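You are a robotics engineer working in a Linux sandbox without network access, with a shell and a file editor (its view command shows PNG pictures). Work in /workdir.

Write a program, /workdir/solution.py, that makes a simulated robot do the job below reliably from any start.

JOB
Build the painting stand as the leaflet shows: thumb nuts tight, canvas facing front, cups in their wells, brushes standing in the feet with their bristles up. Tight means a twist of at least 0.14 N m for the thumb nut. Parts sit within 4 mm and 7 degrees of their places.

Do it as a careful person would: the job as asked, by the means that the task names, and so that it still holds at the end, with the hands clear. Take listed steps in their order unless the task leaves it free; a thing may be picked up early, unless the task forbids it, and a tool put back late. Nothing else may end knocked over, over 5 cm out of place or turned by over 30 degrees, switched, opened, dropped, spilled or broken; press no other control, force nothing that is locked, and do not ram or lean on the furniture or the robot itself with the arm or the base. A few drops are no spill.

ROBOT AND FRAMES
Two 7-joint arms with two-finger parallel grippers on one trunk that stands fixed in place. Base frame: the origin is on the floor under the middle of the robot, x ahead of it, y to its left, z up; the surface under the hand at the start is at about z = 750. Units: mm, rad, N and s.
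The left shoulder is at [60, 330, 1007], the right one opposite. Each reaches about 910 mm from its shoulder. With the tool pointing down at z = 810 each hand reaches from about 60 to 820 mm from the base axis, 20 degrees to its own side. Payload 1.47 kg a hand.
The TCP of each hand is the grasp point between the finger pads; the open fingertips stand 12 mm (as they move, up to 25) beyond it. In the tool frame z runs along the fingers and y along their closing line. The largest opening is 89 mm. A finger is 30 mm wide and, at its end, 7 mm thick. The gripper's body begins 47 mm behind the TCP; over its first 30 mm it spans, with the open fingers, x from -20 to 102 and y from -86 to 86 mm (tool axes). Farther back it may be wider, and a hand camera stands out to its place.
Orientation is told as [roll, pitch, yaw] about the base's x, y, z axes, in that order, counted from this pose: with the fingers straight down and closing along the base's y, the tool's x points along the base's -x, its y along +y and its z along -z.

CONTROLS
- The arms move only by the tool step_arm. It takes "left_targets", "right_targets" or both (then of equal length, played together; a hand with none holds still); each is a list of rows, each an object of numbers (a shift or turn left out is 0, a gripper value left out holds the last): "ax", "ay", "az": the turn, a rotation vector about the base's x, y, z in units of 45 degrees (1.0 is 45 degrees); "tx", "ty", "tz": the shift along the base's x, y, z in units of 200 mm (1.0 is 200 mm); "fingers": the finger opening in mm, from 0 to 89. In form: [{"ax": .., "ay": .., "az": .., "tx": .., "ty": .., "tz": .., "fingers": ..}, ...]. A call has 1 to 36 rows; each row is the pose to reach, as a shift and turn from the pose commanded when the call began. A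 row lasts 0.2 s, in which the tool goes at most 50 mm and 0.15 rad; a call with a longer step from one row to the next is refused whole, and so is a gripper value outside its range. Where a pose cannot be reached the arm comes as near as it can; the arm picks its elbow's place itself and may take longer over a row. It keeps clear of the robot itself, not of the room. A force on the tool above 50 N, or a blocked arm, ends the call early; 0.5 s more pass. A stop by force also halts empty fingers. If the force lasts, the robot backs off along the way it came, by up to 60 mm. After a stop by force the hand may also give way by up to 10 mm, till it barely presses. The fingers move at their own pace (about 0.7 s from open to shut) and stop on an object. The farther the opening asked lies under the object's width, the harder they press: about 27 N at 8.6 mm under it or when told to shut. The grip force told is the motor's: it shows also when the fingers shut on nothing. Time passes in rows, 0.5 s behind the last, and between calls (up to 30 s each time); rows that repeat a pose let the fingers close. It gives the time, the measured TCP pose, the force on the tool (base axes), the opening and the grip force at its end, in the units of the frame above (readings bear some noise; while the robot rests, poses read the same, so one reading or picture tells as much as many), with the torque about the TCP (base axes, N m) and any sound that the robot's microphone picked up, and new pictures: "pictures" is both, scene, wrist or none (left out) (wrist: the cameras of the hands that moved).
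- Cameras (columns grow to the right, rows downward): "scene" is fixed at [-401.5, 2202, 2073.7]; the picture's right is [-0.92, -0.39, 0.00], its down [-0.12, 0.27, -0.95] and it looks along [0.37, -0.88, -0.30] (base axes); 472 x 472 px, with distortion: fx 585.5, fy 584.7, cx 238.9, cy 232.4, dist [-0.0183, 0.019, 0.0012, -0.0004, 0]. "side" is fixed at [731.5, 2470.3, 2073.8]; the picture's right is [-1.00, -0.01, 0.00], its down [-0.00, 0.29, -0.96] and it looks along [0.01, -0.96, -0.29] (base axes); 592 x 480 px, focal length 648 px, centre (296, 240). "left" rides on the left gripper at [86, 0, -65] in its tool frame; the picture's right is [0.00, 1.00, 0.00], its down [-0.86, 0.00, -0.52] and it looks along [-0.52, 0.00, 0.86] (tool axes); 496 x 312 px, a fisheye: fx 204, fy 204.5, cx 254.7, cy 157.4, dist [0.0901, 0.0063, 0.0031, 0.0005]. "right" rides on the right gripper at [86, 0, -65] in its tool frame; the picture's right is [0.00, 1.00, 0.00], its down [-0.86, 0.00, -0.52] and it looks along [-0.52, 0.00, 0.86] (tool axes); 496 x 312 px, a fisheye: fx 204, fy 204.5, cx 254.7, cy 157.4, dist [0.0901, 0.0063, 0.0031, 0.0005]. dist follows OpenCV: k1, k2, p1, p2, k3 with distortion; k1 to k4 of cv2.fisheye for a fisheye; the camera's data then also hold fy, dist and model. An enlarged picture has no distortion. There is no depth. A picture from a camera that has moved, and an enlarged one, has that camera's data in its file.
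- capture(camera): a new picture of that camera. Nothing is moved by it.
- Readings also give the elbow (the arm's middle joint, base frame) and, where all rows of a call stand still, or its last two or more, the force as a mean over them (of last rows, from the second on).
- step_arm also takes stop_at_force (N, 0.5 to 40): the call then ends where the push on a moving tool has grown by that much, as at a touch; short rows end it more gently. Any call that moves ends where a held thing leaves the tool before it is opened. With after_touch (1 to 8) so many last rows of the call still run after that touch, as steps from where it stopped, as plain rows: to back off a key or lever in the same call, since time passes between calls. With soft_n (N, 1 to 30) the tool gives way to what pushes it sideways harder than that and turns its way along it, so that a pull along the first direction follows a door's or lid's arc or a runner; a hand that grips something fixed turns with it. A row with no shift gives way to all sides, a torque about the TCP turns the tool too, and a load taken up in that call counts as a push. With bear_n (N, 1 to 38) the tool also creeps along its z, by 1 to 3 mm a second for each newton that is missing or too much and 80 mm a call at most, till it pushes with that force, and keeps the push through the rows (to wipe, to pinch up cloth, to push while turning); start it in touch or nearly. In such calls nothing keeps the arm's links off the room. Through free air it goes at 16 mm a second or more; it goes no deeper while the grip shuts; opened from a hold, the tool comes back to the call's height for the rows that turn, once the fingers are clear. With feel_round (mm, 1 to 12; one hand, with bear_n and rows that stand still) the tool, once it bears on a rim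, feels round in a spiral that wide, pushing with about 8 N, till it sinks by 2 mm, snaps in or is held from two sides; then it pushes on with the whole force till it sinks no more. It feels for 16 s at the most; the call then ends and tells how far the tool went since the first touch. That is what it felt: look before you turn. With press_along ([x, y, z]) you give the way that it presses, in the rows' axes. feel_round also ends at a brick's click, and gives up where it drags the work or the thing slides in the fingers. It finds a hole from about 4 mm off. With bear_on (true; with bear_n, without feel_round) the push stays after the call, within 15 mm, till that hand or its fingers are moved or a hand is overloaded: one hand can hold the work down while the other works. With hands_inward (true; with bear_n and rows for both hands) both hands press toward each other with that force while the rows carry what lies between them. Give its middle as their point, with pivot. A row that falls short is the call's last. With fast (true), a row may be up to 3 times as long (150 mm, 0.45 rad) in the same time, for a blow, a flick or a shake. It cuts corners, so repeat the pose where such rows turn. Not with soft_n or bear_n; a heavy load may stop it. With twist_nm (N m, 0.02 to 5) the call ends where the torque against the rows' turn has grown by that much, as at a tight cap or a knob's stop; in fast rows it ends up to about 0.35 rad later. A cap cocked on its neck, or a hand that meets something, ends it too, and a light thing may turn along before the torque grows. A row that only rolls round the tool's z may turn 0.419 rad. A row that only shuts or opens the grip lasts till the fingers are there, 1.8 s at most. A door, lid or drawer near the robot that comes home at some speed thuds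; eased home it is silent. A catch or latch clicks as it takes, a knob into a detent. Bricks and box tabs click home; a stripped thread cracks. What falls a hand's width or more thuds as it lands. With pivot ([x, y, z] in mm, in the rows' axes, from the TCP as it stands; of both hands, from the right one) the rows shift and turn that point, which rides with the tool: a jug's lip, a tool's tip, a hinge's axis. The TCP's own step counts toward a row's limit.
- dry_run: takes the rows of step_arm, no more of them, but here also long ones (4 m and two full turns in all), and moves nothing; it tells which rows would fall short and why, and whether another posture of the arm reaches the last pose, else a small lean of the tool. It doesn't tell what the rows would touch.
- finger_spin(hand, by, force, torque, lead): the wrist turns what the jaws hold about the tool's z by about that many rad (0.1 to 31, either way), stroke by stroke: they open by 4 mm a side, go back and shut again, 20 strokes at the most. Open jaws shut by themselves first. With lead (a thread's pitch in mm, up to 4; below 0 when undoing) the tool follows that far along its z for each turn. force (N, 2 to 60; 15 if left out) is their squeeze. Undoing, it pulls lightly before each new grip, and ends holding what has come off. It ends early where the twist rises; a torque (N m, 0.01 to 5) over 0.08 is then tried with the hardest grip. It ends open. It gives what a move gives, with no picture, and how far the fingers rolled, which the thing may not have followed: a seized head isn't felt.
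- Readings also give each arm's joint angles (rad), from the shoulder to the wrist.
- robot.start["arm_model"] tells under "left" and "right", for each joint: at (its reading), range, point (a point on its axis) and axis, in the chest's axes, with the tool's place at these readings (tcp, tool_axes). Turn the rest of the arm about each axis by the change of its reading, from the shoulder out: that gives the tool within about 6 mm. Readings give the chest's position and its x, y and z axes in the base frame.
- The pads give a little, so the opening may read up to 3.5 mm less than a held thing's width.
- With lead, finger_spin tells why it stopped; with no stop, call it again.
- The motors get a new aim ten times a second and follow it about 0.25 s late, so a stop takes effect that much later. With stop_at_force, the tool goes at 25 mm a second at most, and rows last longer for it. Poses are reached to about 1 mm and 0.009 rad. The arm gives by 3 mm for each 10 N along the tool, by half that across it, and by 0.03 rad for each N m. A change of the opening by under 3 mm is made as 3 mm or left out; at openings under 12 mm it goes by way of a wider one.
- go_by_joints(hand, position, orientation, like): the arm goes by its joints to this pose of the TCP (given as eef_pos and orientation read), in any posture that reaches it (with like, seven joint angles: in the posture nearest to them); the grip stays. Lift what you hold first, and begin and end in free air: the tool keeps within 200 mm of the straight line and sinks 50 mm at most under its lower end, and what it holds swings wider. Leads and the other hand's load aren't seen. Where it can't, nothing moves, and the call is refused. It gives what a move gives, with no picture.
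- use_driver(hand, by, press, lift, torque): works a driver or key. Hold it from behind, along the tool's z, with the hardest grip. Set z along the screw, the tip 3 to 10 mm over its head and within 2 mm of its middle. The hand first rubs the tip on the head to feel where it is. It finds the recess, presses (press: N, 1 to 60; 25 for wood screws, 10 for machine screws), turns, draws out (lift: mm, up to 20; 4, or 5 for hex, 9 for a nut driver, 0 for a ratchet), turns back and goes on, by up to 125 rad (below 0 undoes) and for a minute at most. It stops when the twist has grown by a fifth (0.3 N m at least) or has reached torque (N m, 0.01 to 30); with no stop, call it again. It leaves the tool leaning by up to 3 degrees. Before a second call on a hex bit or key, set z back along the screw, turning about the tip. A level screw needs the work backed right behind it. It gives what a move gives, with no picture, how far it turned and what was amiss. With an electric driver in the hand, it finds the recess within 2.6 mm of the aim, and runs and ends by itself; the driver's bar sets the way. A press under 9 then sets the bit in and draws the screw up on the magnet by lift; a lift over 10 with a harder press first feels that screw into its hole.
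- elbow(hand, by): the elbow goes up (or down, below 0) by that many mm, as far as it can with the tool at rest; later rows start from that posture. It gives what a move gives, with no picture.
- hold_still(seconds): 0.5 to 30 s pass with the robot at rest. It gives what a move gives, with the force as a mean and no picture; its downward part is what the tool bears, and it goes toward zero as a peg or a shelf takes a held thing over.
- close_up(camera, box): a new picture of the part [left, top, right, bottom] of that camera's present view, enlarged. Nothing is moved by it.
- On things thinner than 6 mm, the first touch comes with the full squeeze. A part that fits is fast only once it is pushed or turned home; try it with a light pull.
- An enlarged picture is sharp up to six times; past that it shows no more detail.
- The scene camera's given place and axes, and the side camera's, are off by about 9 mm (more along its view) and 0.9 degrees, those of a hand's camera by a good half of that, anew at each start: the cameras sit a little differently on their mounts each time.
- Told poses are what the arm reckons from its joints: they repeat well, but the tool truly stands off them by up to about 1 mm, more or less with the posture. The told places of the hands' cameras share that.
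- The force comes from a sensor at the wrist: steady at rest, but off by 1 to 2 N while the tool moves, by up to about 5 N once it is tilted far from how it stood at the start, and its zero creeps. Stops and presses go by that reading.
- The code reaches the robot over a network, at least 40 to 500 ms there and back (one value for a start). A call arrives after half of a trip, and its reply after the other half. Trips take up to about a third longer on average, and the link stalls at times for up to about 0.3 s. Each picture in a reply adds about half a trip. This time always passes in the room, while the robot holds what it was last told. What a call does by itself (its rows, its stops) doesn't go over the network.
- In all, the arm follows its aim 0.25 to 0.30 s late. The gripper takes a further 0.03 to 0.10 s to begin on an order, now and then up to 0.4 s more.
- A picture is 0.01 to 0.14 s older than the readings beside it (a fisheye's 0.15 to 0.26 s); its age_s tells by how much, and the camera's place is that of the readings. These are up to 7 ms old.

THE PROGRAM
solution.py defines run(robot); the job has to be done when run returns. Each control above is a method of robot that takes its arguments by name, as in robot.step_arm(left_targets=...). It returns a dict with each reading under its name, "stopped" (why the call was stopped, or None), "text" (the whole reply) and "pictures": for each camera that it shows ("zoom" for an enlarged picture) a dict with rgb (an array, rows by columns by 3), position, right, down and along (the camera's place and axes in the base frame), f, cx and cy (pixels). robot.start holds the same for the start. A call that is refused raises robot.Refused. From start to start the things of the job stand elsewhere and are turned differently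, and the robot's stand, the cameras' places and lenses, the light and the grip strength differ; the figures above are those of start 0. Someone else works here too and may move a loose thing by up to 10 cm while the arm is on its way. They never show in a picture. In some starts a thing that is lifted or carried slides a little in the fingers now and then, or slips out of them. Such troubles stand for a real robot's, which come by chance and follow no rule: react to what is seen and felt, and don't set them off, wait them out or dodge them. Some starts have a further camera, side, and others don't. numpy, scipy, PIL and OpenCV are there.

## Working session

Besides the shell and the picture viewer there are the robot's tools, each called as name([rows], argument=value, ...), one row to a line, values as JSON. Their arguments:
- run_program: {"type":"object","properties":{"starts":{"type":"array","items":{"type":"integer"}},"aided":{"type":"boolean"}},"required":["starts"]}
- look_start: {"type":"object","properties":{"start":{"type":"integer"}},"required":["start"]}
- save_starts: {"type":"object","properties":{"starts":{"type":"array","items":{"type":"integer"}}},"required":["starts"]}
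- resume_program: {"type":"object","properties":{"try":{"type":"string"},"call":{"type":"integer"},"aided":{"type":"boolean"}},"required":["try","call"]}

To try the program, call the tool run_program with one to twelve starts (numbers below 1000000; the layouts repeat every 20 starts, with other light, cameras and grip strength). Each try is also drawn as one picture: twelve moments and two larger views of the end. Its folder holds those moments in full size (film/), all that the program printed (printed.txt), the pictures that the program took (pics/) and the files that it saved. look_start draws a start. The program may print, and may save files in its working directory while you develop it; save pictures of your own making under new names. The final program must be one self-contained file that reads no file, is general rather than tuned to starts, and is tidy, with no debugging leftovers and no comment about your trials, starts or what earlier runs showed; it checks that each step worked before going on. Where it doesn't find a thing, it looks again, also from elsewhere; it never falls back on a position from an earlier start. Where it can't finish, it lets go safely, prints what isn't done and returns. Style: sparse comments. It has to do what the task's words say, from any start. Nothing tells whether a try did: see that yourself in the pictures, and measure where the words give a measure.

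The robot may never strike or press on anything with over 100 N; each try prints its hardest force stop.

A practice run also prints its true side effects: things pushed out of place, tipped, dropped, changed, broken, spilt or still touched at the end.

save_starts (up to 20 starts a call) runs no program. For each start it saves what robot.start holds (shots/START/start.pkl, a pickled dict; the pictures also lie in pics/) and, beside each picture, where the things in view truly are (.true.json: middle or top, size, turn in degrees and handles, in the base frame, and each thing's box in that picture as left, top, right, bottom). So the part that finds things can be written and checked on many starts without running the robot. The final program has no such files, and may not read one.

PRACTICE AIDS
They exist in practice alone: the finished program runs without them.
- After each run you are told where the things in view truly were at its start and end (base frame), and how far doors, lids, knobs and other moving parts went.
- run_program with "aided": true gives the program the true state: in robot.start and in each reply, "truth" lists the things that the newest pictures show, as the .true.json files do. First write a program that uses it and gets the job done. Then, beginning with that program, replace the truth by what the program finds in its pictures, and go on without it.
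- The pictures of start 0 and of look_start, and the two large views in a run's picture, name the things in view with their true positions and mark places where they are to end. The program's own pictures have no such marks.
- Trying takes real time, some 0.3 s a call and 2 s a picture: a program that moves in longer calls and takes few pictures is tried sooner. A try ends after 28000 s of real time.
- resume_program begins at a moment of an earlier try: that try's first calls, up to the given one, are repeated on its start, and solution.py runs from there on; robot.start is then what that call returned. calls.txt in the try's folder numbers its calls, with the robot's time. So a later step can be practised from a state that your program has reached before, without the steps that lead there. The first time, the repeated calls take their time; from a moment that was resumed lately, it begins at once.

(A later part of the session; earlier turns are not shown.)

run_program(starts=[20,23,26,28,29,30,31,38,5,12,15,19])

```text
start 20: the program ran to its end; ended at 1613 s after 1128 calls; force stops 0; side effects: none; picture: runs/018_start20/film.png
truly, at the start (base frame, mm): upright post middle [642.0, 309.0, 775.0], turned -99.0 degrees; canvas ledge middle [492.0, 315.0, 769.0], turned -90.0 degrees; canvas clamp middle [574.0, -230.0, 769.0], turned -90.0 degrees; head rail middle [368.0, 247.0, 763.0], turned 100.0 degrees; oil dipper cup middle [620.0, -365.0, 776.0], turned -90.0 degrees; middle mast middle [561.0, 310.0, 773.0], turned 0.0 degrees; cross foot middle [517.0, -230.0, 775.0], turned 0.0 degrees; height block middle [486.0, -401.0, 777.0], turned 12.0 degrees; short detail brush middle [638.0, 20.0, 772.0], turned 180.0 degrees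; thick washer middle [420.0, -155.0, 771.0], turned -90.0 degrees; cross foot middle [469.0, -230.0, 775.0], turned 0.0 degrees; upright post middle [602.0, 309.0, 775.0], turned -99.0 degrees; height block middle [356.0, -364.0, 766.0], turned -101.0 degrees; thick washer middle [420.0, -210.0, 771.0], turned -90.0 degrees; small landscape canvas middle [638.0, -230.0, 812.0], turned -90.0 degrees; oil dipper cup middle [550.0, -365.0, 776.0], turned -90.0 degrees
truly, at the end (base frame, mm): upright post middle [525.0, -46.0, 879.0], turned 88.0 degrees; canvas ledge middle [519.0, 20.0, 831.0], turned -90.0 degrees; canvas clamp middle [512.0, 20.0, 932.0], turned -90.0 degrees; head rail middle [525.0, 20.0, 974.0], turned 91.0 degrees; oil dipper cup middle [520.0, -83.0, 844.0], turned 104.0 degrees; middle mast middle [525.0, 20.0, 888.0], turned -90.0 degrees; cross foot middle [525.0, 120.0, 775.0], turned -90.0 degrees; height block middle [525.0, 86.0, 809.0], turned -1.0 degrees; short detail brush middle [461.0, -81.0, 832.0], turned 61.0 degrees; thick washer middle [526.0, 85.0, 982.0], turned -99.0 degrees; cross foot middle [525.0, -80.0, 775.0], turned -90.0 degrees; upright post middle [525.0, 85.0, 879.0], turned -91.0 degrees; height block middle [525.0, -46.0, 809.0], turned 0.0 degrees; thick washer middle [525.0, -46.0, 982.0], turned -74.0 degrees; small landscape canvas middle [508.0, 20.0, 880.0], turned -90.0 degrees; oil dipper cup middle [519.0, 122.0, 844.0], turned -119.0 degrees
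right post: the left arm was stopped on its way
left nut: the right arm was stopped on its way
The stand is built.

start 23: the program ran to its end; ended at 1502 s after 1068 calls; force stops 0; side effects: none; picture: runs/018_start23/film.png
truly, at the start (base frame, mm): upright post middle [642.0, 359.0, 775.0], turned -101.0 degrees; canvas ledge middle [492.0, 365.0, 769.0], turned -90.0 degrees; canvas clamp middle [574.0, -180.0, 769.0], turned -90.0 degrees; head rail middle [355.0, 387.0, 756.0], turned 101.0 degrees; oil dipper cup middle [620.0, -315.0, 776.0], turned -90.0 degrees; middle mast middle [561.0, 360.0, 773.0], turned 0.0 degrees; cross foot middle [517.0, -180.0, 775.0], turned 0.0 degrees; height block middle [417.0, -349.0, 777.0], turned -21.0 degrees; short detail brush middle [638.0, 70.0, 772.0], turned 180.0 degrees; thick washer middle [420.0, -105.0, 771.0], turned -90.0 degrees; cross foot middle [469.0, -180.0, 775.0], turned 0.0 degrees; upright post middle [602.0, 359.0, 775.0], turned -101.0 degrees; height block middle [355.0, -345.0, 765.0], turned -126.0 degrees; thick washer middle [420.0, -160.0, 771.0], turned -90.0 degrees; small landscape canvas middle [638.0, -180.0, 812.0], turned -90.0 degrees; oil dipper cup middle [550.0, -315.0, 776.0], turned -90.0 degrees
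truly, at the end (base frame, mm): upright post middle [525.0, 3.0, 879.0], turned -2.0 degrees; canvas ledge middle [519.0, 69.0, 831.0], turned -90.0 degrees; canvas clamp middle [512.0, 69.0, 932.0], turned -90.0 degrees; head rail middle [525.0, 69.0, 974.0], turned 90.0 degrees; oil dipper cup middle [519.0, -32.0, 844.0], turned 105.0 degrees; middle mast middle [524.0, 69.0, 888.0], turned -90.0 degrees; cross foot middle [525.0, -31.0, 775.0], turned -90.0 degrees; height block middle [524.0, 135.0, 809.0], turned -1.0 degrees; short detail brush middle [461.0, -30.0, 832.0], turned 60.0 degrees; thick washer middle [524.0, 135.0, 982.0], turned -69.0 degrees; cross foot middle [525.0, 169.0, 775.0], turned -90.0 degrees; upright post middle [524.0, 135.0, 879.0], turned -90.0 degrees; height block middle [525.0, 3.0, 809.0], turned -180.0 degrees; thick washer middle [525.0, 3.0, 982.0], turned -82.0 degrees; small landscape canvas middle [508.0, 69.0, 880.0], turned -90.0 degrees; oil dipper cup middle [518.0, 171.0, 844.0], turned -123.0 degrees
right foot: the foot is not where it was
The stand is built.

start 26: the program ran to its end; ended at 1579 s after 970 calls; force stops 0; side effects: none; picture: runs/018_start26/film.png
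truly, at the start (base frame, mm): upright post middle [542.0, 309.0, 775.0], turned -86.0 degrees; canvas ledge middle [392.0, 315.0, 769.0], turned -90.0 degrees; canvas clamp middle [474.0, -230.0, 769.0], turned -90.0 degrees; head rail middle [283.0, 342.0, 766.0], turned 112.0 degrees; oil dipper cup middle [520.0, -365.0, 776.0], turned -90.0 degrees; middle mast middle [461.0, 310.0, 773.0], turned 0.0 degrees; cross foot middle [417.0, -230.0, 775.0], turned 0.0 degrees; height block middle [264.0, -271.0, 765.0], turned 49.0 degrees; short detail brush middle [538.0, 20.0, 772.0], turned 180.0 degrees; thick washer middle [320.0, -155.0, 771.0], turned -90.0 degrees; cross foot middle [369.0, -230.0, 775.0], turned 0.0 degrees; upright post middle [502.0, 309.0, 775.0], turned -86.0 degrees; height block middle [297.0, -405.0, 777.0], turned 74.0 degrees; thick washer middle [320.0, -210.0, 771.0], turned -90.0 degrees; small landscape canvas middle [538.0, -230.0, 812.0], turned -90.0 degrees; oil dipper cup middle [450.0, -365.0, 776.0], turned -90.0 degrees
truly, at the end (base frame, mm): upright post middle [426.0, 85.0, 879.0], turned -91.0 degrees; canvas ledge middle [420.0, 20.0, 831.0], turned -91.0 degrees; canvas clamp middle [413.0, 20.0, 932.0], turned -91.0 degrees; head rail middle [426.0, 19.0, 974.0], turned -90.0 degrees; oil dipper cup middle [418.0, -82.0, 844.0], turned 134.0 degrees; middle mast middle [425.0, 19.0, 888.0], turned -90.0 degrees; cross foot middle [426.0, 120.0, 775.0], turned -90.0 degrees; height block middle [425.0, -46.0, 809.0], turned -1.0 degrees; short detail brush middle [361.0, -80.0, 832.0], turned 74.0 degrees; thick washer middle [426.0, 86.0, 982.0], turned -66.0 degrees; cross foot middle [424.0, -81.0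, 775.0], turned -90.0 degrees; upright post middle [425.0, -46.0, 879.0], turned -2.0 degrees; height block middle [426.0, 86.0, 809.0], turned -91.0 degrees; thick washer middle [425.0, -47.0, 982.0], turned 20.0 degrees; small landscape canvas middle [408.0, 20.0, 880.0], turned -91.0 degrees; oil dipper cup middle [420.0, 122.0, 844.0], turned -156.0 degrees
The stand is built.

start 28: the program ran to its end; ended at 2358 s after 1794 calls; force stops 0; side effects: mini block1 on the floor; picture: runs/018_start28/film.png
truly, at the start (base frame, mm): upright post middle [642.0, 209.0, 775.0], turned -86.0 degrees; canvas ledge middle [492.0, 215.0, 769.0], turned -90.0 degrees; canvas clamp middle [574.0, -330.0, 769.0], turned -90.0 degrees; head rail middle [374.0, 190.0, 766.0], turned 129.0 degrees; oil dipper cup middle [605.0, -450.0, 776.0], turned -179.0 degrees; middle mast middle [561.0, 210.0, 773.0], turned 0.0 degrees; cross foot middle [572.0, -563.0, 763.0], turned -99.0 degrees; height block middle [485.0, -470.0, 777.0], turned -90.0 degrees; short detail brush middle [638.0, -80.0, 772.0], turned 180.0 degrees; thick washer middle [420.0, -255.0, 771.0], turned -90.0 degrees; cross foot middle [469.0, -330.0, 775.0], turned 0.0 degrees; upright post middle [602.0, 209.0, 775.0], turned -86.0 degrees; height block middle [369.0, -482.0, 765.0], turned 80.0 degrees; thick washer middle [420.0, -310.0, 771.0], turned -90.0 degrees; small landscape canvas middle [638.0, -330.0, 812.0], turned -90.0 degrees; oil dipper cup middle [550.0, -465.0, 776.0], turned -90.0 degrees
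truly, at the end (base frame, mm): upright post middle [525.0, -146.0, 879.0], turned 0.0 degrees; canvas ledge middle [519.0, -80.0, 827.0], turned -90.0 degrees; canvas clamp middle [512.0, -81.0, 931.0], turned -90.0 degrees; head rail middle [525.0, -81.0, 974.0], turned 91.0 degrees; oil dipper cup middle [520.0, -183.0, 833.0], turned 32.0 degrees; middle mast middle [525.0, -81.0, 888.0], turned -90.0 degrees; cross foot middle [525.0, 19.0, 775.0], turned -90.0 degrees; height block middle [525.0, -15.0, 809.0], turned -180.0 degrees; short detail brush middle [461.0, -181.0, 832.0], turned 61.0 degrees; thick washer middle [525.0, -15.0, 982.0], turned -68.0 degrees; cross foot middle [525.0, -180.0, 775.0], turned -90.0 degrees; upright post middle [525.0, -15.0, 879.0], turned -90.0 degrees; height block middle [64.0, -813.0, 16.0], turned -92.0 degrees; thick washer middle [525.0, -146.0, 982.0], turned -73.0 degrees; small landscape canvas middle [508.0, -85.0, 876.0], turned -90.0 degrees; oil dipper cup middle [518.0, 20.0, 848.0], turned -37.0 degrees
right block: the block is not between the fingers
right block: no loose block is to be found
right block: no loose block is to be found
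right block: no loose block is to be found
ledge: the ledge is not between the fingers
ledge: the right arm was stopped on its way
ledge: the ledge has slid too far in the fingers
right washer: the washer is not where it was
Not done: right block.

start 29: the program ran to its end; ended at 1547 s after 1116 calls; force stops 0; side effects: none; picture: runs/018_start29/film.png
truly, at the start (base frame, mm): upright post middle [742.0, 409.0, 775.0], turned -85.0 degrees; canvas ledge middle [592.0, 415.0, 769.0], turned -90.0 degrees; canvas clamp middle [674.0, -130.0, 769.0], turned -90.0 degrees; head rail middle [520.0, 385.0, 768.0], turned -90.0 degrees; oil dipper cup middle [720.0, -265.0, 776.0], turned -90.0 degrees; middle mast middle [661.0, 410.0, 773.0], turned 0.0 degrees; cross foot middle [617.0, -130.0, 775.0], turned 0.0 degrees; height block middle [577.0, -273.0, 777.0], turned 12.0 degrees; short detail brush middle [738.0, 120.0, 772.0], turned 180.0 degrees; thick washer middle [520.0, -55.0, 771.0], turned -90.0 degrees; cross foot middle [569.0, -130.0, 775.0], turned 0.0 degrees; upright post middle [702.0, 409.0, 775.0], turned -85.0 degrees; height block middle [499.0, -286.0, 777.0], turned -127.0 degrees; thick washer middle [520.0, -110.0, 771.0], turned -90.0 degrees; small landscape canvas middle [738.0, -130.0, 812.0], turned -90.0 degrees; oil dipper cup middle [650.0, -265.0, 776.0], turned -90.0 degrees
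truly, at the end (base frame, mm): upright post middle [625.0, 54.0, 879.0], turned -1.0 degrees; canvas ledge middle [619.0, 119.0, 831.0], turned -90.0 degrees; canvas clamp middle [612.0, 120.0, 932.0], turned -90.0 degrees; head rail middle [625.0, 119.0, 974.0], turned 90.0 degrees; oil dipper cup middle [619.0, 17.0, 844.0], turned 55.0 degrees; middle mast middle [625.0, 120.0, 888.0], turned -90.0 degrees; cross foot middle [625.0, 19.0, 775.0], turned -90.0 degrees; height block middle [625.0, 53.0, 809.0], turned -180.0 degrees; short detail brush middle [561.0, 19.0, 832.0], turned 88.0 degrees; thick washer middle [625.0, 185.0, 982.0], turned -45.0 degrees; cross foot middle [624.0, 220.0, 775.0], turned -90.0 degrees; upright post middle [625.0, 185.0, 879.0], turned -92.0 degrees; height block middle [624.0, 186.0, 809.0], turned 180.0 degrees; thick washer middle [625.0, 53.0, 982.0], turned -167.0 degrees; small landscape canvas middle [608.0, 119.0, 880.0], turned -90.0 degrees; oil dipper cup middle [619.0, 222.0, 844.0], turned -125.0 degrees
The stand is built.

start 30: the program ran to its end; ended at 1857 s after 1056 calls; force stops 0; side effects: none; picture: runs/018_start30/film.png
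truly, at the start (base frame, mm): upright post middle [642.0, 209.0, 775.0], turned -95.0 degrees; canvas ledge middle [492.0, 215.0, 769.0], turned -90.0 degrees; canvas clamp middle [574.0, -330.0, 769.0], turned -90.0 degrees; head rail middle [351.0, 203.0, 756.0], turned -75.0 degrees; oil dipper cup middle [620.0, -465.0, 776.0], turned -90.0 degrees; middle mast middle [561.0, 210.0, 773.0], turned 0.0 degrees; cross foot middle [517.0, -330.0, 775.0], turned 0.0 degrees; height block middle [474.0, -462.0, 777.0], turned -17.0 degrees; short detail brush middle [638.0, -80.0, 772.0], turned 180.0 degrees; thick washer middle [420.0, -255.0, 771.0], turned -90.0 degrees; cross foot middle [469.0, -330.0, 775.0], turned 0.0 degrees; upright post middle [602.0, 209.0, 775.0], turned -95.0 degrees; height block middle [361.0, -420.0, 765.0], turned 75.0 degrees; thick washer middle [420.0, -310.0, 771.0], turned -90.0 degrees; small landscape canvas middle [638.0, -330.0, 812.0], turned -90.0 degrees; oil dipper cup middle [550.0, -465.0, 776.0], turned -90.0 degrees
truly, at the end (base frame, mm): upright post middle [525.0, -146.0, 879.0], turned -2.0 degrees; canvas ledge middle [519.0, -80.0, 831.0], turned -90.0 degrees; canvas clamp middle [512.0, -80.0, 932.0], turned -90.0 degrees; head rail middle [524.0, -80.0, 974.0], turned -90.0 degrees; oil dipper cup middle [518.0, -182.0, 844.0], turned 116.0 degrees; middle mast middle [525.0, -80.0, 888.0], turned -91.0 degrees; cross foot middle [525.0, 20.0, 775.0], turned -90.0 degrees; height block middle [525.0, -14.0, 809.0], turned 89.0 degrees; short detail brush middle [462.0, -183.0, 832.0], turned 61.0 degrees; thick washer middle [525.0, -14.0, 982.0], turned -40.0 degrees; cross foot middle [525.0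, -181.0, 775.0], turned -90.0 degrees; upright post middle [525.0, -15.0, 879.0], turned -91.0 degrees; height block middle [524.0, -147.0, 809.0], turned 0.0 degrees; thick washer middle [524.0, -146.0, 982.0], turned 39.0 degrees; small landscape canvas middle [508.0, -80.0, 880.0], turned -90.0 degrees; oil dipper cup middle [520.0, 22.0, 844.0], turned -45.0 degrees
The stand is built.

start 31: the program ran to its end; ended at 1491 s after 1016 calls; force stops 0; side effects: none; picture: runs/018_start31/film.png
truly, at the start (base frame, mm): upright post middle [542.0, 359.0, 775.0], turned -89.0 degrees; canvas ledge middle [392.0, 365.0, 769.0], turned -90.0 degrees; canvas clamp middle [474.0, -180.0, 769.0], turned -90.0 degrees; head rail middle [268.0, 344.0, 763.0], turned 103.0 degrees; oil dipper cup middle [507.0, -327.0, 776.0], turned -56.0 degrees; middle mast middle [461.0, 360.0, 773.0], turned 0.0 degrees; cross foot middle [417.0, -180.0, 775.0], turned 0.0 degrees; height block middle [400.0, -345.0, 777.0], turned 21.0 degrees; short detail brush middle [538.0, 70.0, 772.0], turned 180.0 degrees; thick washer middle [320.0, -105.0, 771.0], turned -90.0 degrees; cross foot middle [369.0, -180.0, 775.0], turned 0.0 degrees; upright post middle [502.0, 359.0, 775.0], turned -89.0 degrees; height block middle [270.0, -214.0, 770.0], turned 91.0 degrees; thick washer middle [320.0, -160.0, 771.0], turned -90.0 degrees; small landscape canvas middle [538.0, -180.0, 812.0], turned -90.0 degrees; oil dipper cup middle [450.0, -315.0, 776.0], turned -90.0 degrees
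truly, at the end (base frame, mm): upright post middle [425.0, 136.0, 879.0], turned -91.0 degrees; canvas ledge middle [419.0, 70.0, 831.0], turned -90.0 degrees; canvas clamp middle [412.0, 70.0, 932.0], turned -90.0 degrees; head rail middle [426.0, 69.0, 974.0], turned 90.0 degrees; oil dipper cup middle [419.0, -32.0, 844.0], turned 178.0 degrees; middle mast middle [425.0, 70.0, 888.0], turned -90.0 degrees; cross foot middle [425.0, 170.0, 775.0], turned -90.0 degrees; height block middle [425.0, 4.0, 809.0], turned 0.0 degrees; short detail brush middle [362.0, -30.0, 832.0], turned 75.0 degrees; thick washer middle [424.0, 3.0, 982.0], turned -54.0 degrees; cross foot middle [425.0, -30.0, 775.0], turned -90.0 degrees; upright post middle [425.0, 4.0, 879.0], turned -2.0 degrees; height block middle [425.0, 136.0, 809.0], turned 179.0 degrees; thick washer middle [425.0, 136.0, 982.0], turned -128.0 degrees; small landscape canvas middle [408.0, 70.0, 880.0], turned -91.0 degrees; oil dipper cup middle [419.0, 172.0, 844.0], turned -96.0 degrees
The stand is built.

start 38: the program ran to its end; ended at 2008 s after 1389 calls; force stops 0; side effects: none; picture: runs/018_start38/film.png
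truly, at the start (base frame, mm): upright post middle [542.0, 309.0, 775.0], turned -92.0 degrees; canvas ledge middle [392.0, 315.0, 769.0], turned -90.0 degrees; canvas clamp middle [442.0, -444.0, 765.0], turned -169.0 degrees; head rail middle [283.0, 223.0, 763.0], turned -90.0 degrees; oil dipper cup middle [520.0, -365.0, 776.0], turned -90.0 degrees; middle mast middle [461.0, 310.0, 773.0], turned 0.0 degrees; cross foot middle [417.0, -230.0, 775.0], turned 0.0 degrees; height block middle [368.0, -351.0, 777.0], turned 99.0 degrees; short detail brush middle [538.0, 20.0, 772.0], turned 180.0 degrees; thick washer middle [320.0, -155.0, 771.0], turned -90.0 degrees; cross foot middle [251.0, -209.0, 763.0], turned -2.0 degrees; upright post middle [502.0, 309.0, 775.0], turned -92.0 degrees; height block middle [295.0, -390.0, 777.0], turned -141.0 degrees; thick washer middle [320.0, -210.0, 771.0], turned -90.0 degrees; small landscape canvas middle [538.0, -230.0, 812.0], turned -90.0 degrees; oil dipper cup middle [450.0, -365.0, 776.0], turned -90.0 degrees
truly, at the end (base frame, mm): upright post middle [426.0, 86.0, 879.0], turned -91.0 degrees; canvas ledge middle [420.0, 20.0, 831.0], turned -91.0 degrees; canvas clamp middle [413.0, 20.0, 932.0], turned -91.0 degrees; head rail middle [281.0, 223.0, 762.0], turned -90.0 degrees; oil dipper cup middle [418.0, -82.0, 844.0], turned 140.0 degrees; middle mast middle [461.0, 310.0, 773.0], turned 0.0 degrees; cross foot middle [426.0, 119.0, 775.0], turned -90.0 degrees; height block middle [426.0, 86.0, 809.0], turned 89.0 degrees; short detail brush middle [360.0, -83.0, 832.0], turned 75.0 degrees; thick washer middle [425.0, -47.0, 970.0], turned -67.0 degrees; cross foot middle [424.0, -81.0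, 775.0], turned -90.0 degrees; upright post middle [424.0, -46.0, 879.0], turned -2.0 degrees; height block middle [424.0, -46.0, 809.0], turned 178.0 degrees; thick washer middle [320.0, -210.0, 771.0], turned -90.0 degrees; small landscape canvas middle [409.0, 20.0, 880.0], turned -91.0 degrees; oil dipper cup middle [421.0, 122.0, 844.0], turned -121.0 degrees
left washer: the left washer does not sit in its place
left washer: the left washer does not sit in its place
left washer: the left washer does not sit in its place
left washer: the left washer does not sit in its place
right washer: the right washer does not sit in its place
right washer: the right washer does not sit in its place
right washer: the right washer does not sit in its place
right washer: the right washer does not sit in its place
Not done: rail, mast, left washer, right washer.

start 5: the program ran to its end; ended at 1521 s after 1102 calls; force stops 0; side effects: none; picture: runs/018_start5/film.png
truly, at the start (base frame, mm): upright post middle [642.0, 209.0, 775.0], turned -107.0 degrees; canvas ledge middle [492.0, 215.0, 769.0], turned -90.0 degrees; canvas clamp middle [674.0, -530.0, 767.0], turned -15.0 degrees; head rail middle [357.0, 45.0, 756.0], turned -83.0 degrees; oil dipper cup middle [636.0, -452.0, 776.0], turned 88.0 degrees; middle mast middle [561.0, 210.0, 773.0], turned 0.0 degrees; cross foot middle [735.0, -371.0, 763.0], turned 119.0 degrees; height block middle [494.0, -505.0, 777.0], turned -149.0 degrees; short detail brush middle [638.0, -80.0, 772.0], turned 180.0 degrees; thick washer middle [420.0, -255.0, 771.0], turned -90.0 degrees; cross foot middle [360.0, -193.0, 763.0], turned 9.0 degrees; upright post middle [602.0, 209.0, 775.0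], turned -107.0 degrees; height block middle [590.0, -386.0, 777.0], turned 174.0 degrees; thick washer middle [420.0, -310.0, 771.0], turned -90.0 degrees; small landscape canvas middle [638.0, -330.0, 812.0], turned -90.0 degrees; oil dipper cup middle [550.0, -465.0, 776.0], turned -90.0 degrees
truly, at the end (base frame, mm): upright post middle [525.0, -146.0, 879.0], turned -2.0 degrees; canvas ledge middle [519.0, -80.0, 831.0], turned -90.0 degrees; canvas clamp middle [512.0, -81.0, 932.0], turned -90.0 degrees; head rail middle [525.0, -81.0, 974.0], turned 90.0 degrees; oil dipper cup middle [519.0, -182.0, 844.0], turned -82.0 degrees; middle mast middle [525.0, -81.0, 888.0], turned -89.0 degrees; cross foot middle [525.0, -180.0, 775.0], turned -90.0 degrees; height block middle [525.0, -14.0, 809.0], turned 89.0 degrees; short detail brush middle [462.0, -180.0, 832.0], turned 61.0 degrees; thick washer middle [524.0, -15.0, 982.0], turned -67.0 degrees; cross foot middle [525.0, 20.0, 775.0], turned -90.0 degrees; upright post middle [525.0, -14.0, 879.0], turned -91.0 degrees; height block middle [525.0, -147.0, 809.0], turned -90.0 degrees; thick washer middle [525.0, -146.0, 982.0], turned 21.0 degrees; small landscape canvas middle [507.0, -80.0, 880.0], turned -90.0 degrees; oil dipper cup middle [518.0, 21.0, 844.0], turned -40.0 degrees
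clamp: the clamp is not where it was
right cup: the right arm was stopped on its way
The stand is built.

start 12: the program ran to its end; ended at 1670 s after 1141 calls; force stops 0; side effects: none; picture: runs/018_start12/film.png
truly, at the start (base frame, mm): upright post middle [642.0, 259.0, 775.0], turned -88.0 degrees; canvas ledge middle [492.0, 265.0, 769.0], turned -90.0 degrees; canvas clamp middle [574.0, -280.0, 769.0], turned -90.0 degrees; head rail middle [376.0, 202.0, 766.0], turned 55.0 degrees; oil dipper cup middle [620.0, -415.0, 776.0], turned -90.0 degrees; middle mast middle [561.0, 260.0, 773.0], turned 0.0 degrees; cross foot middle [517.0, -280.0, 775.0], turned 0.0 degrees; height block middle [684.0, -331.0, 765.0], turned 105.0 degrees; short detail brush middle [638.0, -30.0, 772.0], turned 180.0 degrees; thick washer middle [420.0, -205.0, 771.0], turned -90.0 degrees; cross foot middle [469.0, -280.0, 775.0], turned 0.0 degrees; upright post middle [602.0, 259.0, 775.0], turned -88.0 degrees; height block middle [352.0, -402.0, 766.0], turned 68.0 degrees; thick washer middle [420.0, -260.0, 771.0], turned -90.0 degrees; small landscape canvas middle [638.0, -280.0, 812.0], turned -90.0 degrees; oil dipper cup middle [550.0, -415.0, 776.0], turned -90.0 degrees
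truly, at the end (base frame, mm): upright post middle [525.0, -96.0, 879.0], turned -2.0 degrees; canvas ledge middle [519.0, -31.0, 831.0], turned -90.0 degrees; canvas clamp middle [512.0, -30.0, 932.0], turned -90.0 degrees; head rail middle [526.0, -31.0, 974.0], turned -90.0 degrees; oil dipper cup middle [519.0, -133.0, 844.0], turned 106.0 degrees; middle mast middle [525.0, -30.0, 888.0], turned -90.0 degrees; cross foot middle [525.0, 70.0, 775.0], turned -91.0 degrees; height block middle [525.0, -97.0, 809.0], turned 90.0 degrees; short detail brush middle [461.0, -131.0, 832.0], turned 60.0 degrees; thick washer middle [525.0, 35.0, 982.0], turned -72.0 degrees; cross foot middle [525.0, -131.0, 775.0], turned -90.0 degrees; upright post middle [525.0, 35.0, 879.0], turned -91.0 degrees; height block middle [525.0, 36.0, 809.0], turned 89.0 degrees; thick washer middle [525.0, -97.0, 982.0], turned 20.0 degrees; small landscape canvas middle [508.0, -30.0, 880.0], turned -90.0 degrees; oil dipper cup middle [518.0, 72.0, 844.0], turned -53.0 degrees
left foot: the foot is not between the fingers
left brush: the left brush does not sit in its place
The stand is built.

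start 15: the program ran to its end; ended at 1492 s after 1026 calls; force stops 0; side effects: none; picture: runs/018_start15/film.png
truly, at the start (base frame, mm): upright post middle [642.0, 359.0, 775.0], turned -85.0 degrees; canvas ledge middle [492.0, 365.0, 769.0], turned -90.0 degrees; canvas clamp middle [574.0, -180.0, 769.0], turned -90.0 degrees; head rail middle [382.0, 249.0, 766.0], turned -117.0 degrees; oil dipper cup middle [620.0, -315.0, 776.0], turned -90.0 degrees; middle mast middle [561.0, 360.0, 773.0], turned 0.0 degrees; cross foot middle [517.0, -180.0, 775.0], turned 0.0 degrees; height block middle [485.0, -310.0, 777.0], turned -157.0 degrees; short detail brush middle [638.0, 70.0, 772.0], turned 180.0 degrees; thick washer middle [420.0, -105.0, 771.0], turned -90.0 degrees; cross foot middle [469.0, -180.0, 775.0], turned 0.0 degrees; upright post middle [602.0, 359.0, 775.0], turned -85.0 degrees; height block middle [379.0, -355.0, 773.0], turned -54.0 degrees; thick washer middle [420.0, -160.0, 771.0], turned -90.0 degrees; small landscape canvas middle [638.0, -180.0, 812.0], turned -90.0 degrees; oil dipper cup middle [550.0, -315.0, 776.0], turned -90.0 degrees
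truly, at the end (base frame, mm): upright post middle [525.0, 4.0, 879.0], turned -2.0 degrees; canvas ledge middle [520.0, 70.0, 831.0], turned -90.0 degrees; canvas clamp middle [512.0, 70.0, 932.0], turned -90.0 degrees; head rail middle [525.0, 69.0, 974.0], turned -90.0 degrees; oil dipper cup middle [519.0, -32.0, 844.0], turned 105.0 degrees; middle mast middle [525.0, 70.0, 888.0], turned -90.0 degrees; cross foot middle [525.0, -31.0, 775.0], turned -90.0 degrees; height block middle [525.0, 136.0, 809.0], turned 179.0 degrees; short detail brush middle [461.0, -32.0, 832.0], turned 61.0 degrees; thick washer middle [526.0, 135.0, 982.0], turned -47.0 degrees; cross foot middle [525.0, 170.0, 775.0], turned -90.0 degrees; upright post middle [525.0, 135.0, 879.0], turned -91.0 degrees; height block middle [525.0, 3.0, 809.0], turned 89.0 degrees; thick washer middle [525.0, 3.0, 982.0], turned -51.0 degrees; small landscape canvas middle [508.0, 69.0, 880.0], turned -90.0 degrees; oil dipper cup middle [519.0, 172.0, 844.0], turned -120.0 degrees
right block: the right arm was stopped on its way
The stand is built.

start 19: the program ran to its end; ended at 1595 s after 1066 calls; force stops 0; side effects: none; picture: runs/018_start19/film.png
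truly, at the start (base frame, mm): upright post middle [592.0, 209.0, 775.0], turned -106.0 degrees; canvas ledge middle [442.0, 215.0, 769.0], turned -90.0 degrees; canvas clamp middle [524.0, -330.0, 769.0], turned -90.0 degrees; head rail middle [312.0, 199.0, 756.0], turned -90.0 degrees; oil dipper cup middle [570.0, -465.0, 776.0], turned -90.0 degrees; middle mast middle [511.0, 210.0, 773.0], turned 0.0 degrees; cross foot middle [467.0, -330.0, 775.0], turned 0.0 degrees; height block middle [625.0, -440.0, 772.0], turned 123.0 degrees; short detail brush middle [588.0, -80.0, 772.0], turned 180.0 degrees; thick washer middle [370.0, -255.0, 771.0], turned -90.0 degrees; cross foot middle [419.0, -330.0, 775.0], turned 0.0 degrees; upright post middle [552.0, 209.0, 775.0], turned -106.0 degrees; height block middle [316.0, -359.0, 770.0], turned -17.0 degrees; thick washer middle [370.0, -310.0, 771.0], turned -90.0 degrees; small landscape canvas middle [588.0, -330.0, 812.0], turned -90.0 degrees; oil dipper cup middle [500.0, -465.0, 776.0], turned -90.0 degrees
truly, at the end (base frame, mm): upright post middle [474.0, -146.0, 879.0], turned -2.0 degrees; canvas ledge middle [470.0, -80.0, 831.0], turned -91.0 degrees; canvas clamp middle [462.0, -80.0, 932.0], turned -91.0 degrees; head rail middle [474.0, -80.0, 974.0], turned -91.0 degrees; oil dipper cup middle [468.0, -182.0, 844.0], turned 122.0 degrees; middle mast middle [475.0, -81.0, 888.0], turned -91.0 degrees; cross foot middle [476.0, 20.0, 775.0], turned -90.0 degrees; height block middle [474.0, -146.0, 809.0], turned 179.0 degrees; short detail brush middle [408.0, -179.0, 832.0], turned 60.0 degrees; thick washer middle [476.0, -15.0, 982.0], turned -15.0 degrees; cross foot middle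 [474.0, -180.0, 775.0], turned -91.0 degrees; upright post middle [475.0, -15.0, 879.0], turned -90.0 degrees; height block middle [475.0, -14.0, 809.0], turned 179.0 degrees; thick washer middle [474.0, -146.0, 982.0], turned -83.0 degrees; small landscape canvas middle [459.0, -80.0, 880.0], turned -91.0 degrees; oil dipper cup middle [470.0, 22.0, 844.0], turned -37.0 degrees
The stand is built.
```

```bash
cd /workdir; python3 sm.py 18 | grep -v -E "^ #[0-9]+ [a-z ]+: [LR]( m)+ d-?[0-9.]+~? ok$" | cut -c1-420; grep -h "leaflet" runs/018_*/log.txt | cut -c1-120
```

```text
018_start5:
 #99 left foot: L m m m d19.8 w14.2 d12.1 w9.2 d-0.3 ok
 #206 left post: L m m m m d-0.1 after[-0.0 -0.4 0.7|2 -1 -1]0.69
 #256 right post: L m m m d24.1 w20.0 d-0.1 ok
 #305 left block: R m m m m d-0.3 after[1.0 0.4 0.2|3 6 9]0.92
 #500 clamp: R take0.08 <#507 clamp the clamp is not where it was> search R m m m m d-1.0 ok
 #764 left nut: R m m m d0.9 spun(None 3.24 38.40 [0.2, -0.04, 0.26]) spun(None 1.34 38.40 -0.16, 0.28]) spun(the twist at the wrist rose to the torque asked for 1.04 38.) after[0.2 -0.9 2.4|6 -4 107]0.88
 #810 right nut: L-DETOUR m set R m m m d0.8 spun(None 4.14 40.90 [0.06, 0.18, 0.36]) spun(None 1.44 40.90 : [0.35, 0.04, 0.3]) spun(the twist at the wrist rose to the torque asked for 1.14 40.) after[-0.1 -0.4 1.4|-8 1 -1797]0.89
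 #879 left cup: R take0.73 m.66 m.62 d0.2 ok
 #916 right cup: R take0.74 <#932 right cup the right arm was stopped on its way> search R take0.72 m m m.72 m.67 m d0.4 ok
  end #1099 1514s cpu146
018_start12:
 #99 left foot: R <#109 left foot the foot is not between the fingers> search R m m m m d12.1 w9.5 d0.2 after[0.1 -0.5 0.0|-32 -1 -8]0.79
 #791 left nut: R m m m m d0.2 spun(None 2.84 39.20 0.1, -0.34]) spun(None 1.35 38.50 , -0.25, -0.55]) spun(the twist at the wrist rose to the torque asked for 1.67 38.) ok
 #845 right nut: L m m d0.9 spun(None 4.20 40.90 , -0.04, -0.28]) spun(None 2.20 40.90 2, -0.11, -0.25]) spun(the twist at the wrist rose to the torque asked for 2.30 40.) after[1.2 -0.7 3.0|-22 -8 -3]0.86 ok
 #894 left cup: R take0.68 m.66 m.66 m.68 d0.5 ok
 #938 right cup: R take0.69 m m.61 d0.9 ok
 #979 left brush: L m m m d0.2 after[2.6 -2.5 0.4|41 45 1]0.94 after[2.9 -2.2 1.1|37 52 3]0.89 <#1035 left brush the left brush does not sit in its place> inspect after[2.7 -2.6 0.8|39 52 -118]0.87 R m m m d0.4 ok
  end #1137 1661s cpu171
018_start15:
 #148 right foot: R m m m d19.7 w14.4 d11.1 w7.1 d-0.4 ok
 #248 right post: L m m d24.3 w19.1 d-0.0 ok
 #337 right block: R <#350 right block the right arm was stopped on its way> search R m m m d-0.6 ok
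 #754 left nut: L m m.72 m d0.7 spun(None 3.44 38.40 0, 0.2]) spun(None 0.45 38.40 , 0.3]) spun(the twist at the wrist rose to the torque asked for 0.77 38.) after[-0.3 -0.8 1.1|0 13 -88]0.91
 #798 right nut: L m m m d0.8 spun(None 2.41 38.40 0.3]) spun(None 0.00 38.40 1, 0.2, 0.1]) spun(the twist at the wrist rose to the torque asked for 0.57 38.) after[-0.2 -0.7 1.6|-15 -21 -1397]0.90
 #841 left cup: L take0.72 m m.63 m.64 d0.2 ok
 #885 right cup: R take0.78 m m m m.67 d0.8 ok
 #976 right brush: R m m m d0.3 after[0.4 -1.5 0.3|23 8 -0]0.97
  end #1022 1485s cpu134
018_start19:
 #99 left foot: R m m m d31.7 w24.6 d19.7 w17.3 d11.7 w5.7 d-0.0 ok
 #166 right foot: R m m m d32.2 w26.0 d19.7 w14.7 d12.1 w8.7 d0.7 ok
 #232 left post: L m.64 m d0.1 ok
 #308 left block: R m m m d-0.7 after[1.1 0.2 0.3|6 4 1]0.93
 #453 canvas: R m m.71 m m d0.1 ok
 #604 mast: L m m m m d-0.2 after[0.4 0.1 0.5|-2 -2 -19]0.68
 #754 left nut: R m m m d1.0 spun(None 3.28 39.20 46, -0.64, -0.57]) spun(None 1.79 38.50 0.42, -0.7, -0.56]) spun(the twist at the wrist rose to the torque asked for 1.39 38.) after[1.2 0.2 0.6|0 7 73]0.92
 #800 right nut: L m m m d0.6 spun(None 1.89 41.10 3, -0.44, -0.51]) spun(None -0.51 40.70 2, -0.38, -0.28]) spun(the twist at the wrist rose to the torque asked for -0.40 40) after[0.1 -0.8 1.3|-24 -18 -75]0.87
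 #845 left cup: R take0.73 m.59 m.67 m.70 m.68 m.72 m.65 d1.8 w1.7 d1.7 ok
 #926 right cup: R take0.72 m m.66 m.68 d0.5 ok
 #971 left brush: L m m d0.4 after[-1.1 2.5 0.6|-41 -27 -3]0.97
 #1011 right brush: R <#1027 REFUSED go_by_joints it found no way there; nothing moved {'position': [555.64, -210.19, 1051.42], 'orientatio> m m m d0.3 after[-2.1 -0.0 0.4|-8 -33 -0]0.93
  end #1061 1584s cpu172
018_start20:
 #99 left foot: inspect R m m d-0.2 after[-0.3 -0.5 -0.1|-31 0 1]0.91
 #145 right foot: R m m d11.1 w7.2 d0.3 ok
 #228 right post: L <#241 right post the left arm was stopped on its way> search inspect inspect L-DETOUR m set R m m.71 m m d21.2 w17.3 d-2.8~ ok
 #663 mast: L m m m m m d-0.2 after[0.8 -0.7 0.6|-3 -0 -11]0.70
 #805 left nut: R <#817 left nut the right arm was stopped on its way> search R m m.71 m d0.4 spun(None 2.76 41.20 6, 0.24, 0.14]) spun(None 1.16 40.40 0.37, -0.01]) spun(the twist at the wrist rose to the torque asked for 1.74 38.) after[0.7 0.3 1.5|13 -6 1256]0.86
 #877 right nut: L m m m m d0.3 spun(None 2.40 40.40 .29, -0.12]) spun(None 2.40 40.40 7, -0.05, 0.03]) spun(the twist at the wrist rose to the torque asked for 3.30 38.) after[-0.4 -0.6 1.6|-12 -2 -73]0.92
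 #979 right cup: R take0.72 m m m d4.3 w0.4 d0.4 ok
  end #1125 1606s cpu143
018_start23:
 #98 left foot: L m m d31.8 w25.5 d20.0 w13.2 d12.2 w6.0 d0.1 ok
 #161 right foot: R take0.01 <#168 right foot the foot is not where it was> search L m m d0.8 ok
 #226 left post: L m m m d24.4 w20.6 d0.2 ok
 #326 left block: L m m m d0.2 after[1.2 -0.1 0.0|1 -5 8]0.95
 #613 mast: L m m m d68.1 w63.5 d0.3~ ok
 #758 left nut: inspect L m m m d0.6 spun(None 4.04 39.40 .2]) spun(None 1.24 38.20 .4, 0.0]) spun(the twist at the wrist rose to the torque asked for 1.94 38.) ok
 #810 right nut: L-DETOUR take0.78 m set R m m m d0.1 spun(None 2.56 38.20 0.4, 0.3]) spun(None 0.77 38.20 .4, 0.5]) spun(the twist at the wrist rose to the torque asked for 0.58 38.) after[1.2 -0.6 2.2|-28 -1 -62]0.84
 #881 left cup: L take0.75 m m m d0.9 ok
 #927 right cup: R take0.77 m.64 m m m d1.4 ok
  end #1064 1495s cpu146
018_start26:
 #87 left foot: R m m m m d11.2 w3.9 d0.1 ok
 #195 left post: L m m.67 d0.1 ok
 #509 rail: L <#522 REFUSED go_by_joints it found no way there; nothing moved {'position': [468.96, -14.99, 1082.55], 'orientation> m m d-0.0 ok
 #598 left washer: L m.71 m m d0.1~ ok
 #680 left nut: L m m m m d0.5 spun(None 2.90 38.50 , -0.04, 0.13]) spun(None 0.12 38.50 -0.17, -0.28, -0.31]) spun(the twist at the wrist rose to the torque asked for 0.41 38.) after[0.7 -0.8 1.4|-1 1 95]0.83
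 #733 right nut: L m m m m d0.7 spun(None 3.75 40.70 2, 0.01]) spun(None 2.65 40.70 0.11, 0.01]) spun(the twist at the wrist rose to the torque asked for 2.46 40.) ok
 #783 left cup: L take0.79 m m.64 m.66 d-0.1 ok
 #826 right cup: R take0.73 m m.72 m.71 d0.4 ok
  end #965 1567s cpu143
018_start28:
 #99 left foot: R m m m d19.5 w12.4 d11.8 w6.1 d5.6 w1.1 d-0.2 after[0.3 -0.4 0.0|-36 -0 14]0.82
 #168 right foot: R m m d19.7 w14.3 d11.4 w7.9 d2.4 w0.5 d0.5 ok
 #234 left post: L m m m d0.2 after[-0.1 -0.5 -0.2|5 -2 1]0.69
 #278 right post: L m m d23.8 w20.4 d-0.0 ok
 #321 left block: R m m m d-0.3 after[1.6 -0.1 0.2|-1 5 -12]0.96
 #366 right block: R m.44 <#387 right block the block is not between the fingers> inspect inspect search <#574 right block no loose block is to be found> <#651 right block no loose block is to be found> <#728 right block no loose block is to be found> <#728 STOPPED the right block could not be built in: no loose block is to be found>
 #728 ledge: L <#739 ledge the ledge is not between the fingers> search R <#772 ledge the right arm was stopped on its way> inspect after[-0.0 1.2 -4.5|80 -2 -2]0.98 L m m m d169.0 w168.7 d167.2 m m m d168.4 w168.9 d167.9 m m m d160.2 w154.1 d150.1 w150.2 d149.2 m <#931 ledge the ledge has slid too far in the fingers> m set L m m m m d0.0 after[0.2 2.3 -0.6|70 5 -2]0.57
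 #1004 canvas: R m m m m d2.4 w1.7 d0.3 after[-0.4 -1.6 0.1|-2 6 3]0.61
 #1073 clamp: R m m m d42.0 w41.9 d41.8 m m m d-0.1 after[0.7 0.9 -1.5|55 -23 2]0.97
 #1160 rail: R m m m m d22.8 w23.1 d22.6 m m m d21.2 w21.3 d21.4 m m m d21.7 w15.7 d-0.3~ ok
 #1308 mast: L m m m d-0.2 after[1.2 -0.5 1.2|11 5 -5]0.77
 #1353 left washer: L m m m m d0.7~ after[0.2 -0.1 -1.1|-14 -25 0]0.96
 #1403 right washer: R take0.18 <#1411 right washer the washer is not where it was> search R m m m d0.5~ ok
 #1472 left nut: R m m m m d0.8 spun(None 2.98 38.40 , 0.14, -1.03]) spun(None 1.27 38.40 41, -0.19, -1.08]) spun(the twist at the wrist rose to the torque asked for 1.47 38.) after[0.8 -1.6 1.6|1 6 -1267]0.90
 #1526 right nut: L-DETOUR m set R m m m d0.6 spun(None 3.97 38.40 0.27, -1.63]) spun(None 1.37 38.40 24, 0.37, -1.53]) spun(the twist at the wrist rose to the torque asked for 1.37 38.) after[0.7 -0.2 1.9|-6 6 21]0.86
 #1595 left cup: R take0.73 m.69 m.71 m.64 m.72 d0.7 after[-0.3 -0.7 -0.2|69 11 13]0.85
 #1647 right cup: R take0.69 m m m d-1.9~ after[1.4 -1.1 -4.1|-111 -121 1]0.24 after[-0.9 -1.2 -1.7|5 40 0]0.49
  end #1791 2350s cpu260
018_start29:
 #92 left foot: L m m m m d19.6 w12.4 d11.8 w9.0 d-0.4 ok
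 #220 left post: inspect L m m d-0.2 after[0.1 0.1 0.6|-3 3 1]0.65
 #307 left block: L <#320 REFUSED go_by_joints it found no way there; nothing moved {'position': [625.71, 41.92, 1145.6], 'orientation':> <#323 REFUSED go_by_joints it found no way there; nothing moved {'position': [624.08, 198.61, 1042.81], 'orientation> m m m d-0.4 ok
 #667 left washer: inspect L m m m m d0.4~ ok
 #772 left nut: inspect L m m m d0.4 spun(None 2.93 41.20 , 0.3]) spun(None 0.93 40.40 -0.1]) spun(the twist at the wrist rose to the torque asked for 1.00 38.) after[-1.2 -1.6 3.1|12 -14 -1848]0.90 ok
 #831 right nut: L m m m m d0.7 spun(None 3.96 41.20 .7, -0.3]) spun(None 2.36 40.40 0.7, 0.0]) spun(the twist at the wrist rose to the torque asked for 1.77 38.) after[0.6 0.2 1.4|-6 -10 -91]0.87
 #882 left cup: L take0.63 m.68 m.59 m.63 m.66 d1.7 w1.8 d1.7 ok
 #947 right cup: R take0.74 <#960 REFUSED go_by_joints it found no way there; nothing moved {'position': [641.08, -62.86, 904.2], 'orientation':> m m m d0.3 ok
 #1047 right brush: L-DETOUR m set R m m d0.3 ok
  end #1113 1540s cpu151
018_start30:
 #100 left foot: inspect search R m m d0.1 after[0.0 -0.8 0.0|-36 -1 -2]0.94
 #165 right foot: R m m m d11.3 w7.7 d0.0 ok
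 #219 left post: L m m d0.2 after[0.1 0.0 0.2|-2 1 5]0.69
 #257 right post: L m m d24.2 w19.5 d0.2 ok
 #300 left block: R m m d-0.6 after[1.0 0.5 0.3|5 2 3]0.96
 #591 mast: L m m m d67.1 w63.2 d-0.5 ok
 #730 left nut: R m m m d0.8 spun(None 3.02 38.40 , -0.33, 0.38]) spun(None 0.62 38.40 0.8, -0.38, 0.09]) spun(the twist at the wrist rose to the torque asked for -0.11 38) after[1.5 -0.8 1.0|-19 -0 -37]0.87
 #777 right nut: L-DETOUR m set R m m d0.7 spun(None 3.04 41.00 -0.12, 0.47]) spun(None 2.13 40.30 41, 0.17]) spun(the twist at the wrist rose to the torque asked for 2.33 38.) after[1.1 -0.9 2.1|-14 -3 -108]0.88
 #840 left cup: R take0.72 m m.64 m.62 d6.7 w6.5 d6.5 m m.69 d0.4 ok
 #908 right cup: R take0.74 m m m d6.4 w2.1 d0.2 ok
 #1012 right brush: R m m d0.3 after[1.0 -2.4 0.4|39 12 -0]0.90
  end #1053 1846s cpu152
018_start31:
 #139 right foot: L m m m m d19.7 w15.1 d11.3 w7.5 d0.2 ok
 #208 left post: L m m.66 m.65 d-0.1 ok
 #588 mast: L <#602 REFUSED go_by_joints it found no way there; nothing moved {'position': [365.19, 117.18, 1277.7], 'orientation'> m m m m d-1.2 ok
 #731 left nut: L m m.70 m.72 m.70 d0.2 spun(None 2.55 38.20 1.22, 0.51]) spun(None -0.96 38.20 8, -1.24, 0.5]) spun(the twist at the wrist rose to the torque asked for -1.05 38) ok
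 #784 right nut: L m m m d0.5 spun(None 3.47 41.00 -1.05, 0.4]) spun(the twist at the wrist rose to the torque asked for 1.67 40.) ok
 #828 left cup: L take0.65 m.67 m.63 m.65 m.63 d0.1 ok
 #878 right cup: R take0.76 m m.68 m.67 d0.5 ok
 #969 right brush: R m m d0.1 after[1.7 -0.5 0.3|-1 27 -1]0.91
  end #1012 1482s cpu153
018_start38:
 #87 left foot: R m m d19.7 w13.9 d11.2 w6.2 d4.4 w1.0 d0.2 ok
 #144 right foot: L m m d19.9 w14.3 d12.3 w7.6 d-0.0 ok
 #200 left post: L m m.70 m.60 d0.5 ok
 #245 right post: L m m.72 d0.3 ok
 #520 rail: inspect search inspect search inspect search <#635 STOPPED the rail could not be built in: it lies too awkwardly>
 #635 mast: <#635 STOPPED skipped>
 #635 left washer: L m m m d0.2~ after[0.2 0.1 0.1|4 -9 0]0.26 after[1.1 0.2 -0.7|-10 10 -0]0.34 <#688 left washer the left washer does not sit in its place> inspect R m m m d0.0~ after[-0.2 3.6 -0.3|31 1 0]0.30 after[-0.7 0.4 -0.5|11 1 -0]0.34 <#746 left washer the left washer does not sit in its place> inspect R m m m d-0.7~ after[0.3 0.8 -0.9|1 -9 0]0.19 after[0.6 -0.1 -1.4|-4 5 0]0.32 <#802 left washer the left w
 #856 right washer: inspect L m m m d-0.2~ after[-0.1 -0.1 -2.1|40 -19 0]0.29 after[0.8 0.1 -0.7|34 -7 -0]0.35 <#911 right washer the right washer does not sit in its place> inspect R m m m d0.2~ after[-0.1 1.1 -2.8|-27 -11 0]0.22 after[0.0 0.6 -0.3|-15 -7 -0]0.34 <#966 right washer the right washer does not sit in its place> inspect L m m m d-0.0~ after[-0.0 -0.5 0.6|-14 23 -0]0.38 after[0.3 0.3 -0.8|-15 -1 0]0.37 <
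 #1076 left nut: L m m m.72 d0.9 spun(None 4.11 38.20 , 0.68, -0.17]) spun(the twist at the wrist rose to the torque asked for 2.46 38.) ok
 #1122 right nut: L <#1134 REFUSED go_by_joints it found no way there; nothing moved {'position': [552.26, 355.43, 958.16], 'orientation'> <#1135 REFUSED go_by_joints it found no way there; nothing moved {'position': [507.53, 362.82, 877.08], 'orientation'> <#1138 REFUSED go_by_joints it found no way there; nothing moved {'position': [552.26, 355.43, 958.16], 'orientation'> m m.70 m.71 d1.9 w2.1 d2.1 m d0.9 spun(None
 #1191 left cup: L take0.72 m m.62 m.62 m.63 d0.2 ok
 #1240 right cup: R take0.66 m m m m d5.5 w1.2 d-0.1~ ok
 #1343 right brush: R m m d0.7 after[-0.5 -1.7 0.1|13 -9 -0]0.58
  end #1385 1998s cpu233
[61 73s c8] leaflet [ -1.07 -36.98   0.     0.     0.    13.  ] 0.6555648
[62 74s c7] leaflet [  5.9  -42.53   0.     0.     0.    16.  ] 0.7173578
[60 75s c7] leaflet [  6.1 -53.    0.    0.    0.   16. ] 0.67182726
[61 72s c7] leaflet [  3.91 -39.5    0.     0.     0.    10.  ] 0.7224449
[61 68s c7] leaflet [ 15.82  18.66   0.     0.     0.   103.  ] 0.6753424
[50 65s c7] leaflet [ 4.11 24.5   0.    0.    0.   46.  ] 0.63246006
[61 77s c7] leaflet [ 4.   -5.51  0.    0.    0.   16.  ] 0.70723444
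[55 66s c7] leaflet [  9.54  13.55   0.     0.     0.   -56.  ] 0.61895925
[62 87s c7] leaflet [  0.6 -49.5   0.    0.    0.    7. ] 0.69921994
[52 66s c7] leaflet [  2.53 -51.51   0.     0.     0.     7.  ] 0.6794031
[50 61s c7] leaflet [ 2.51 30.98  0.    0.    0.    7.  ] 0.67182946
[61 73s c8] leaflet [ 11.1  -16.49   0.     0.     0.   -65.  ] 0.69433016
```

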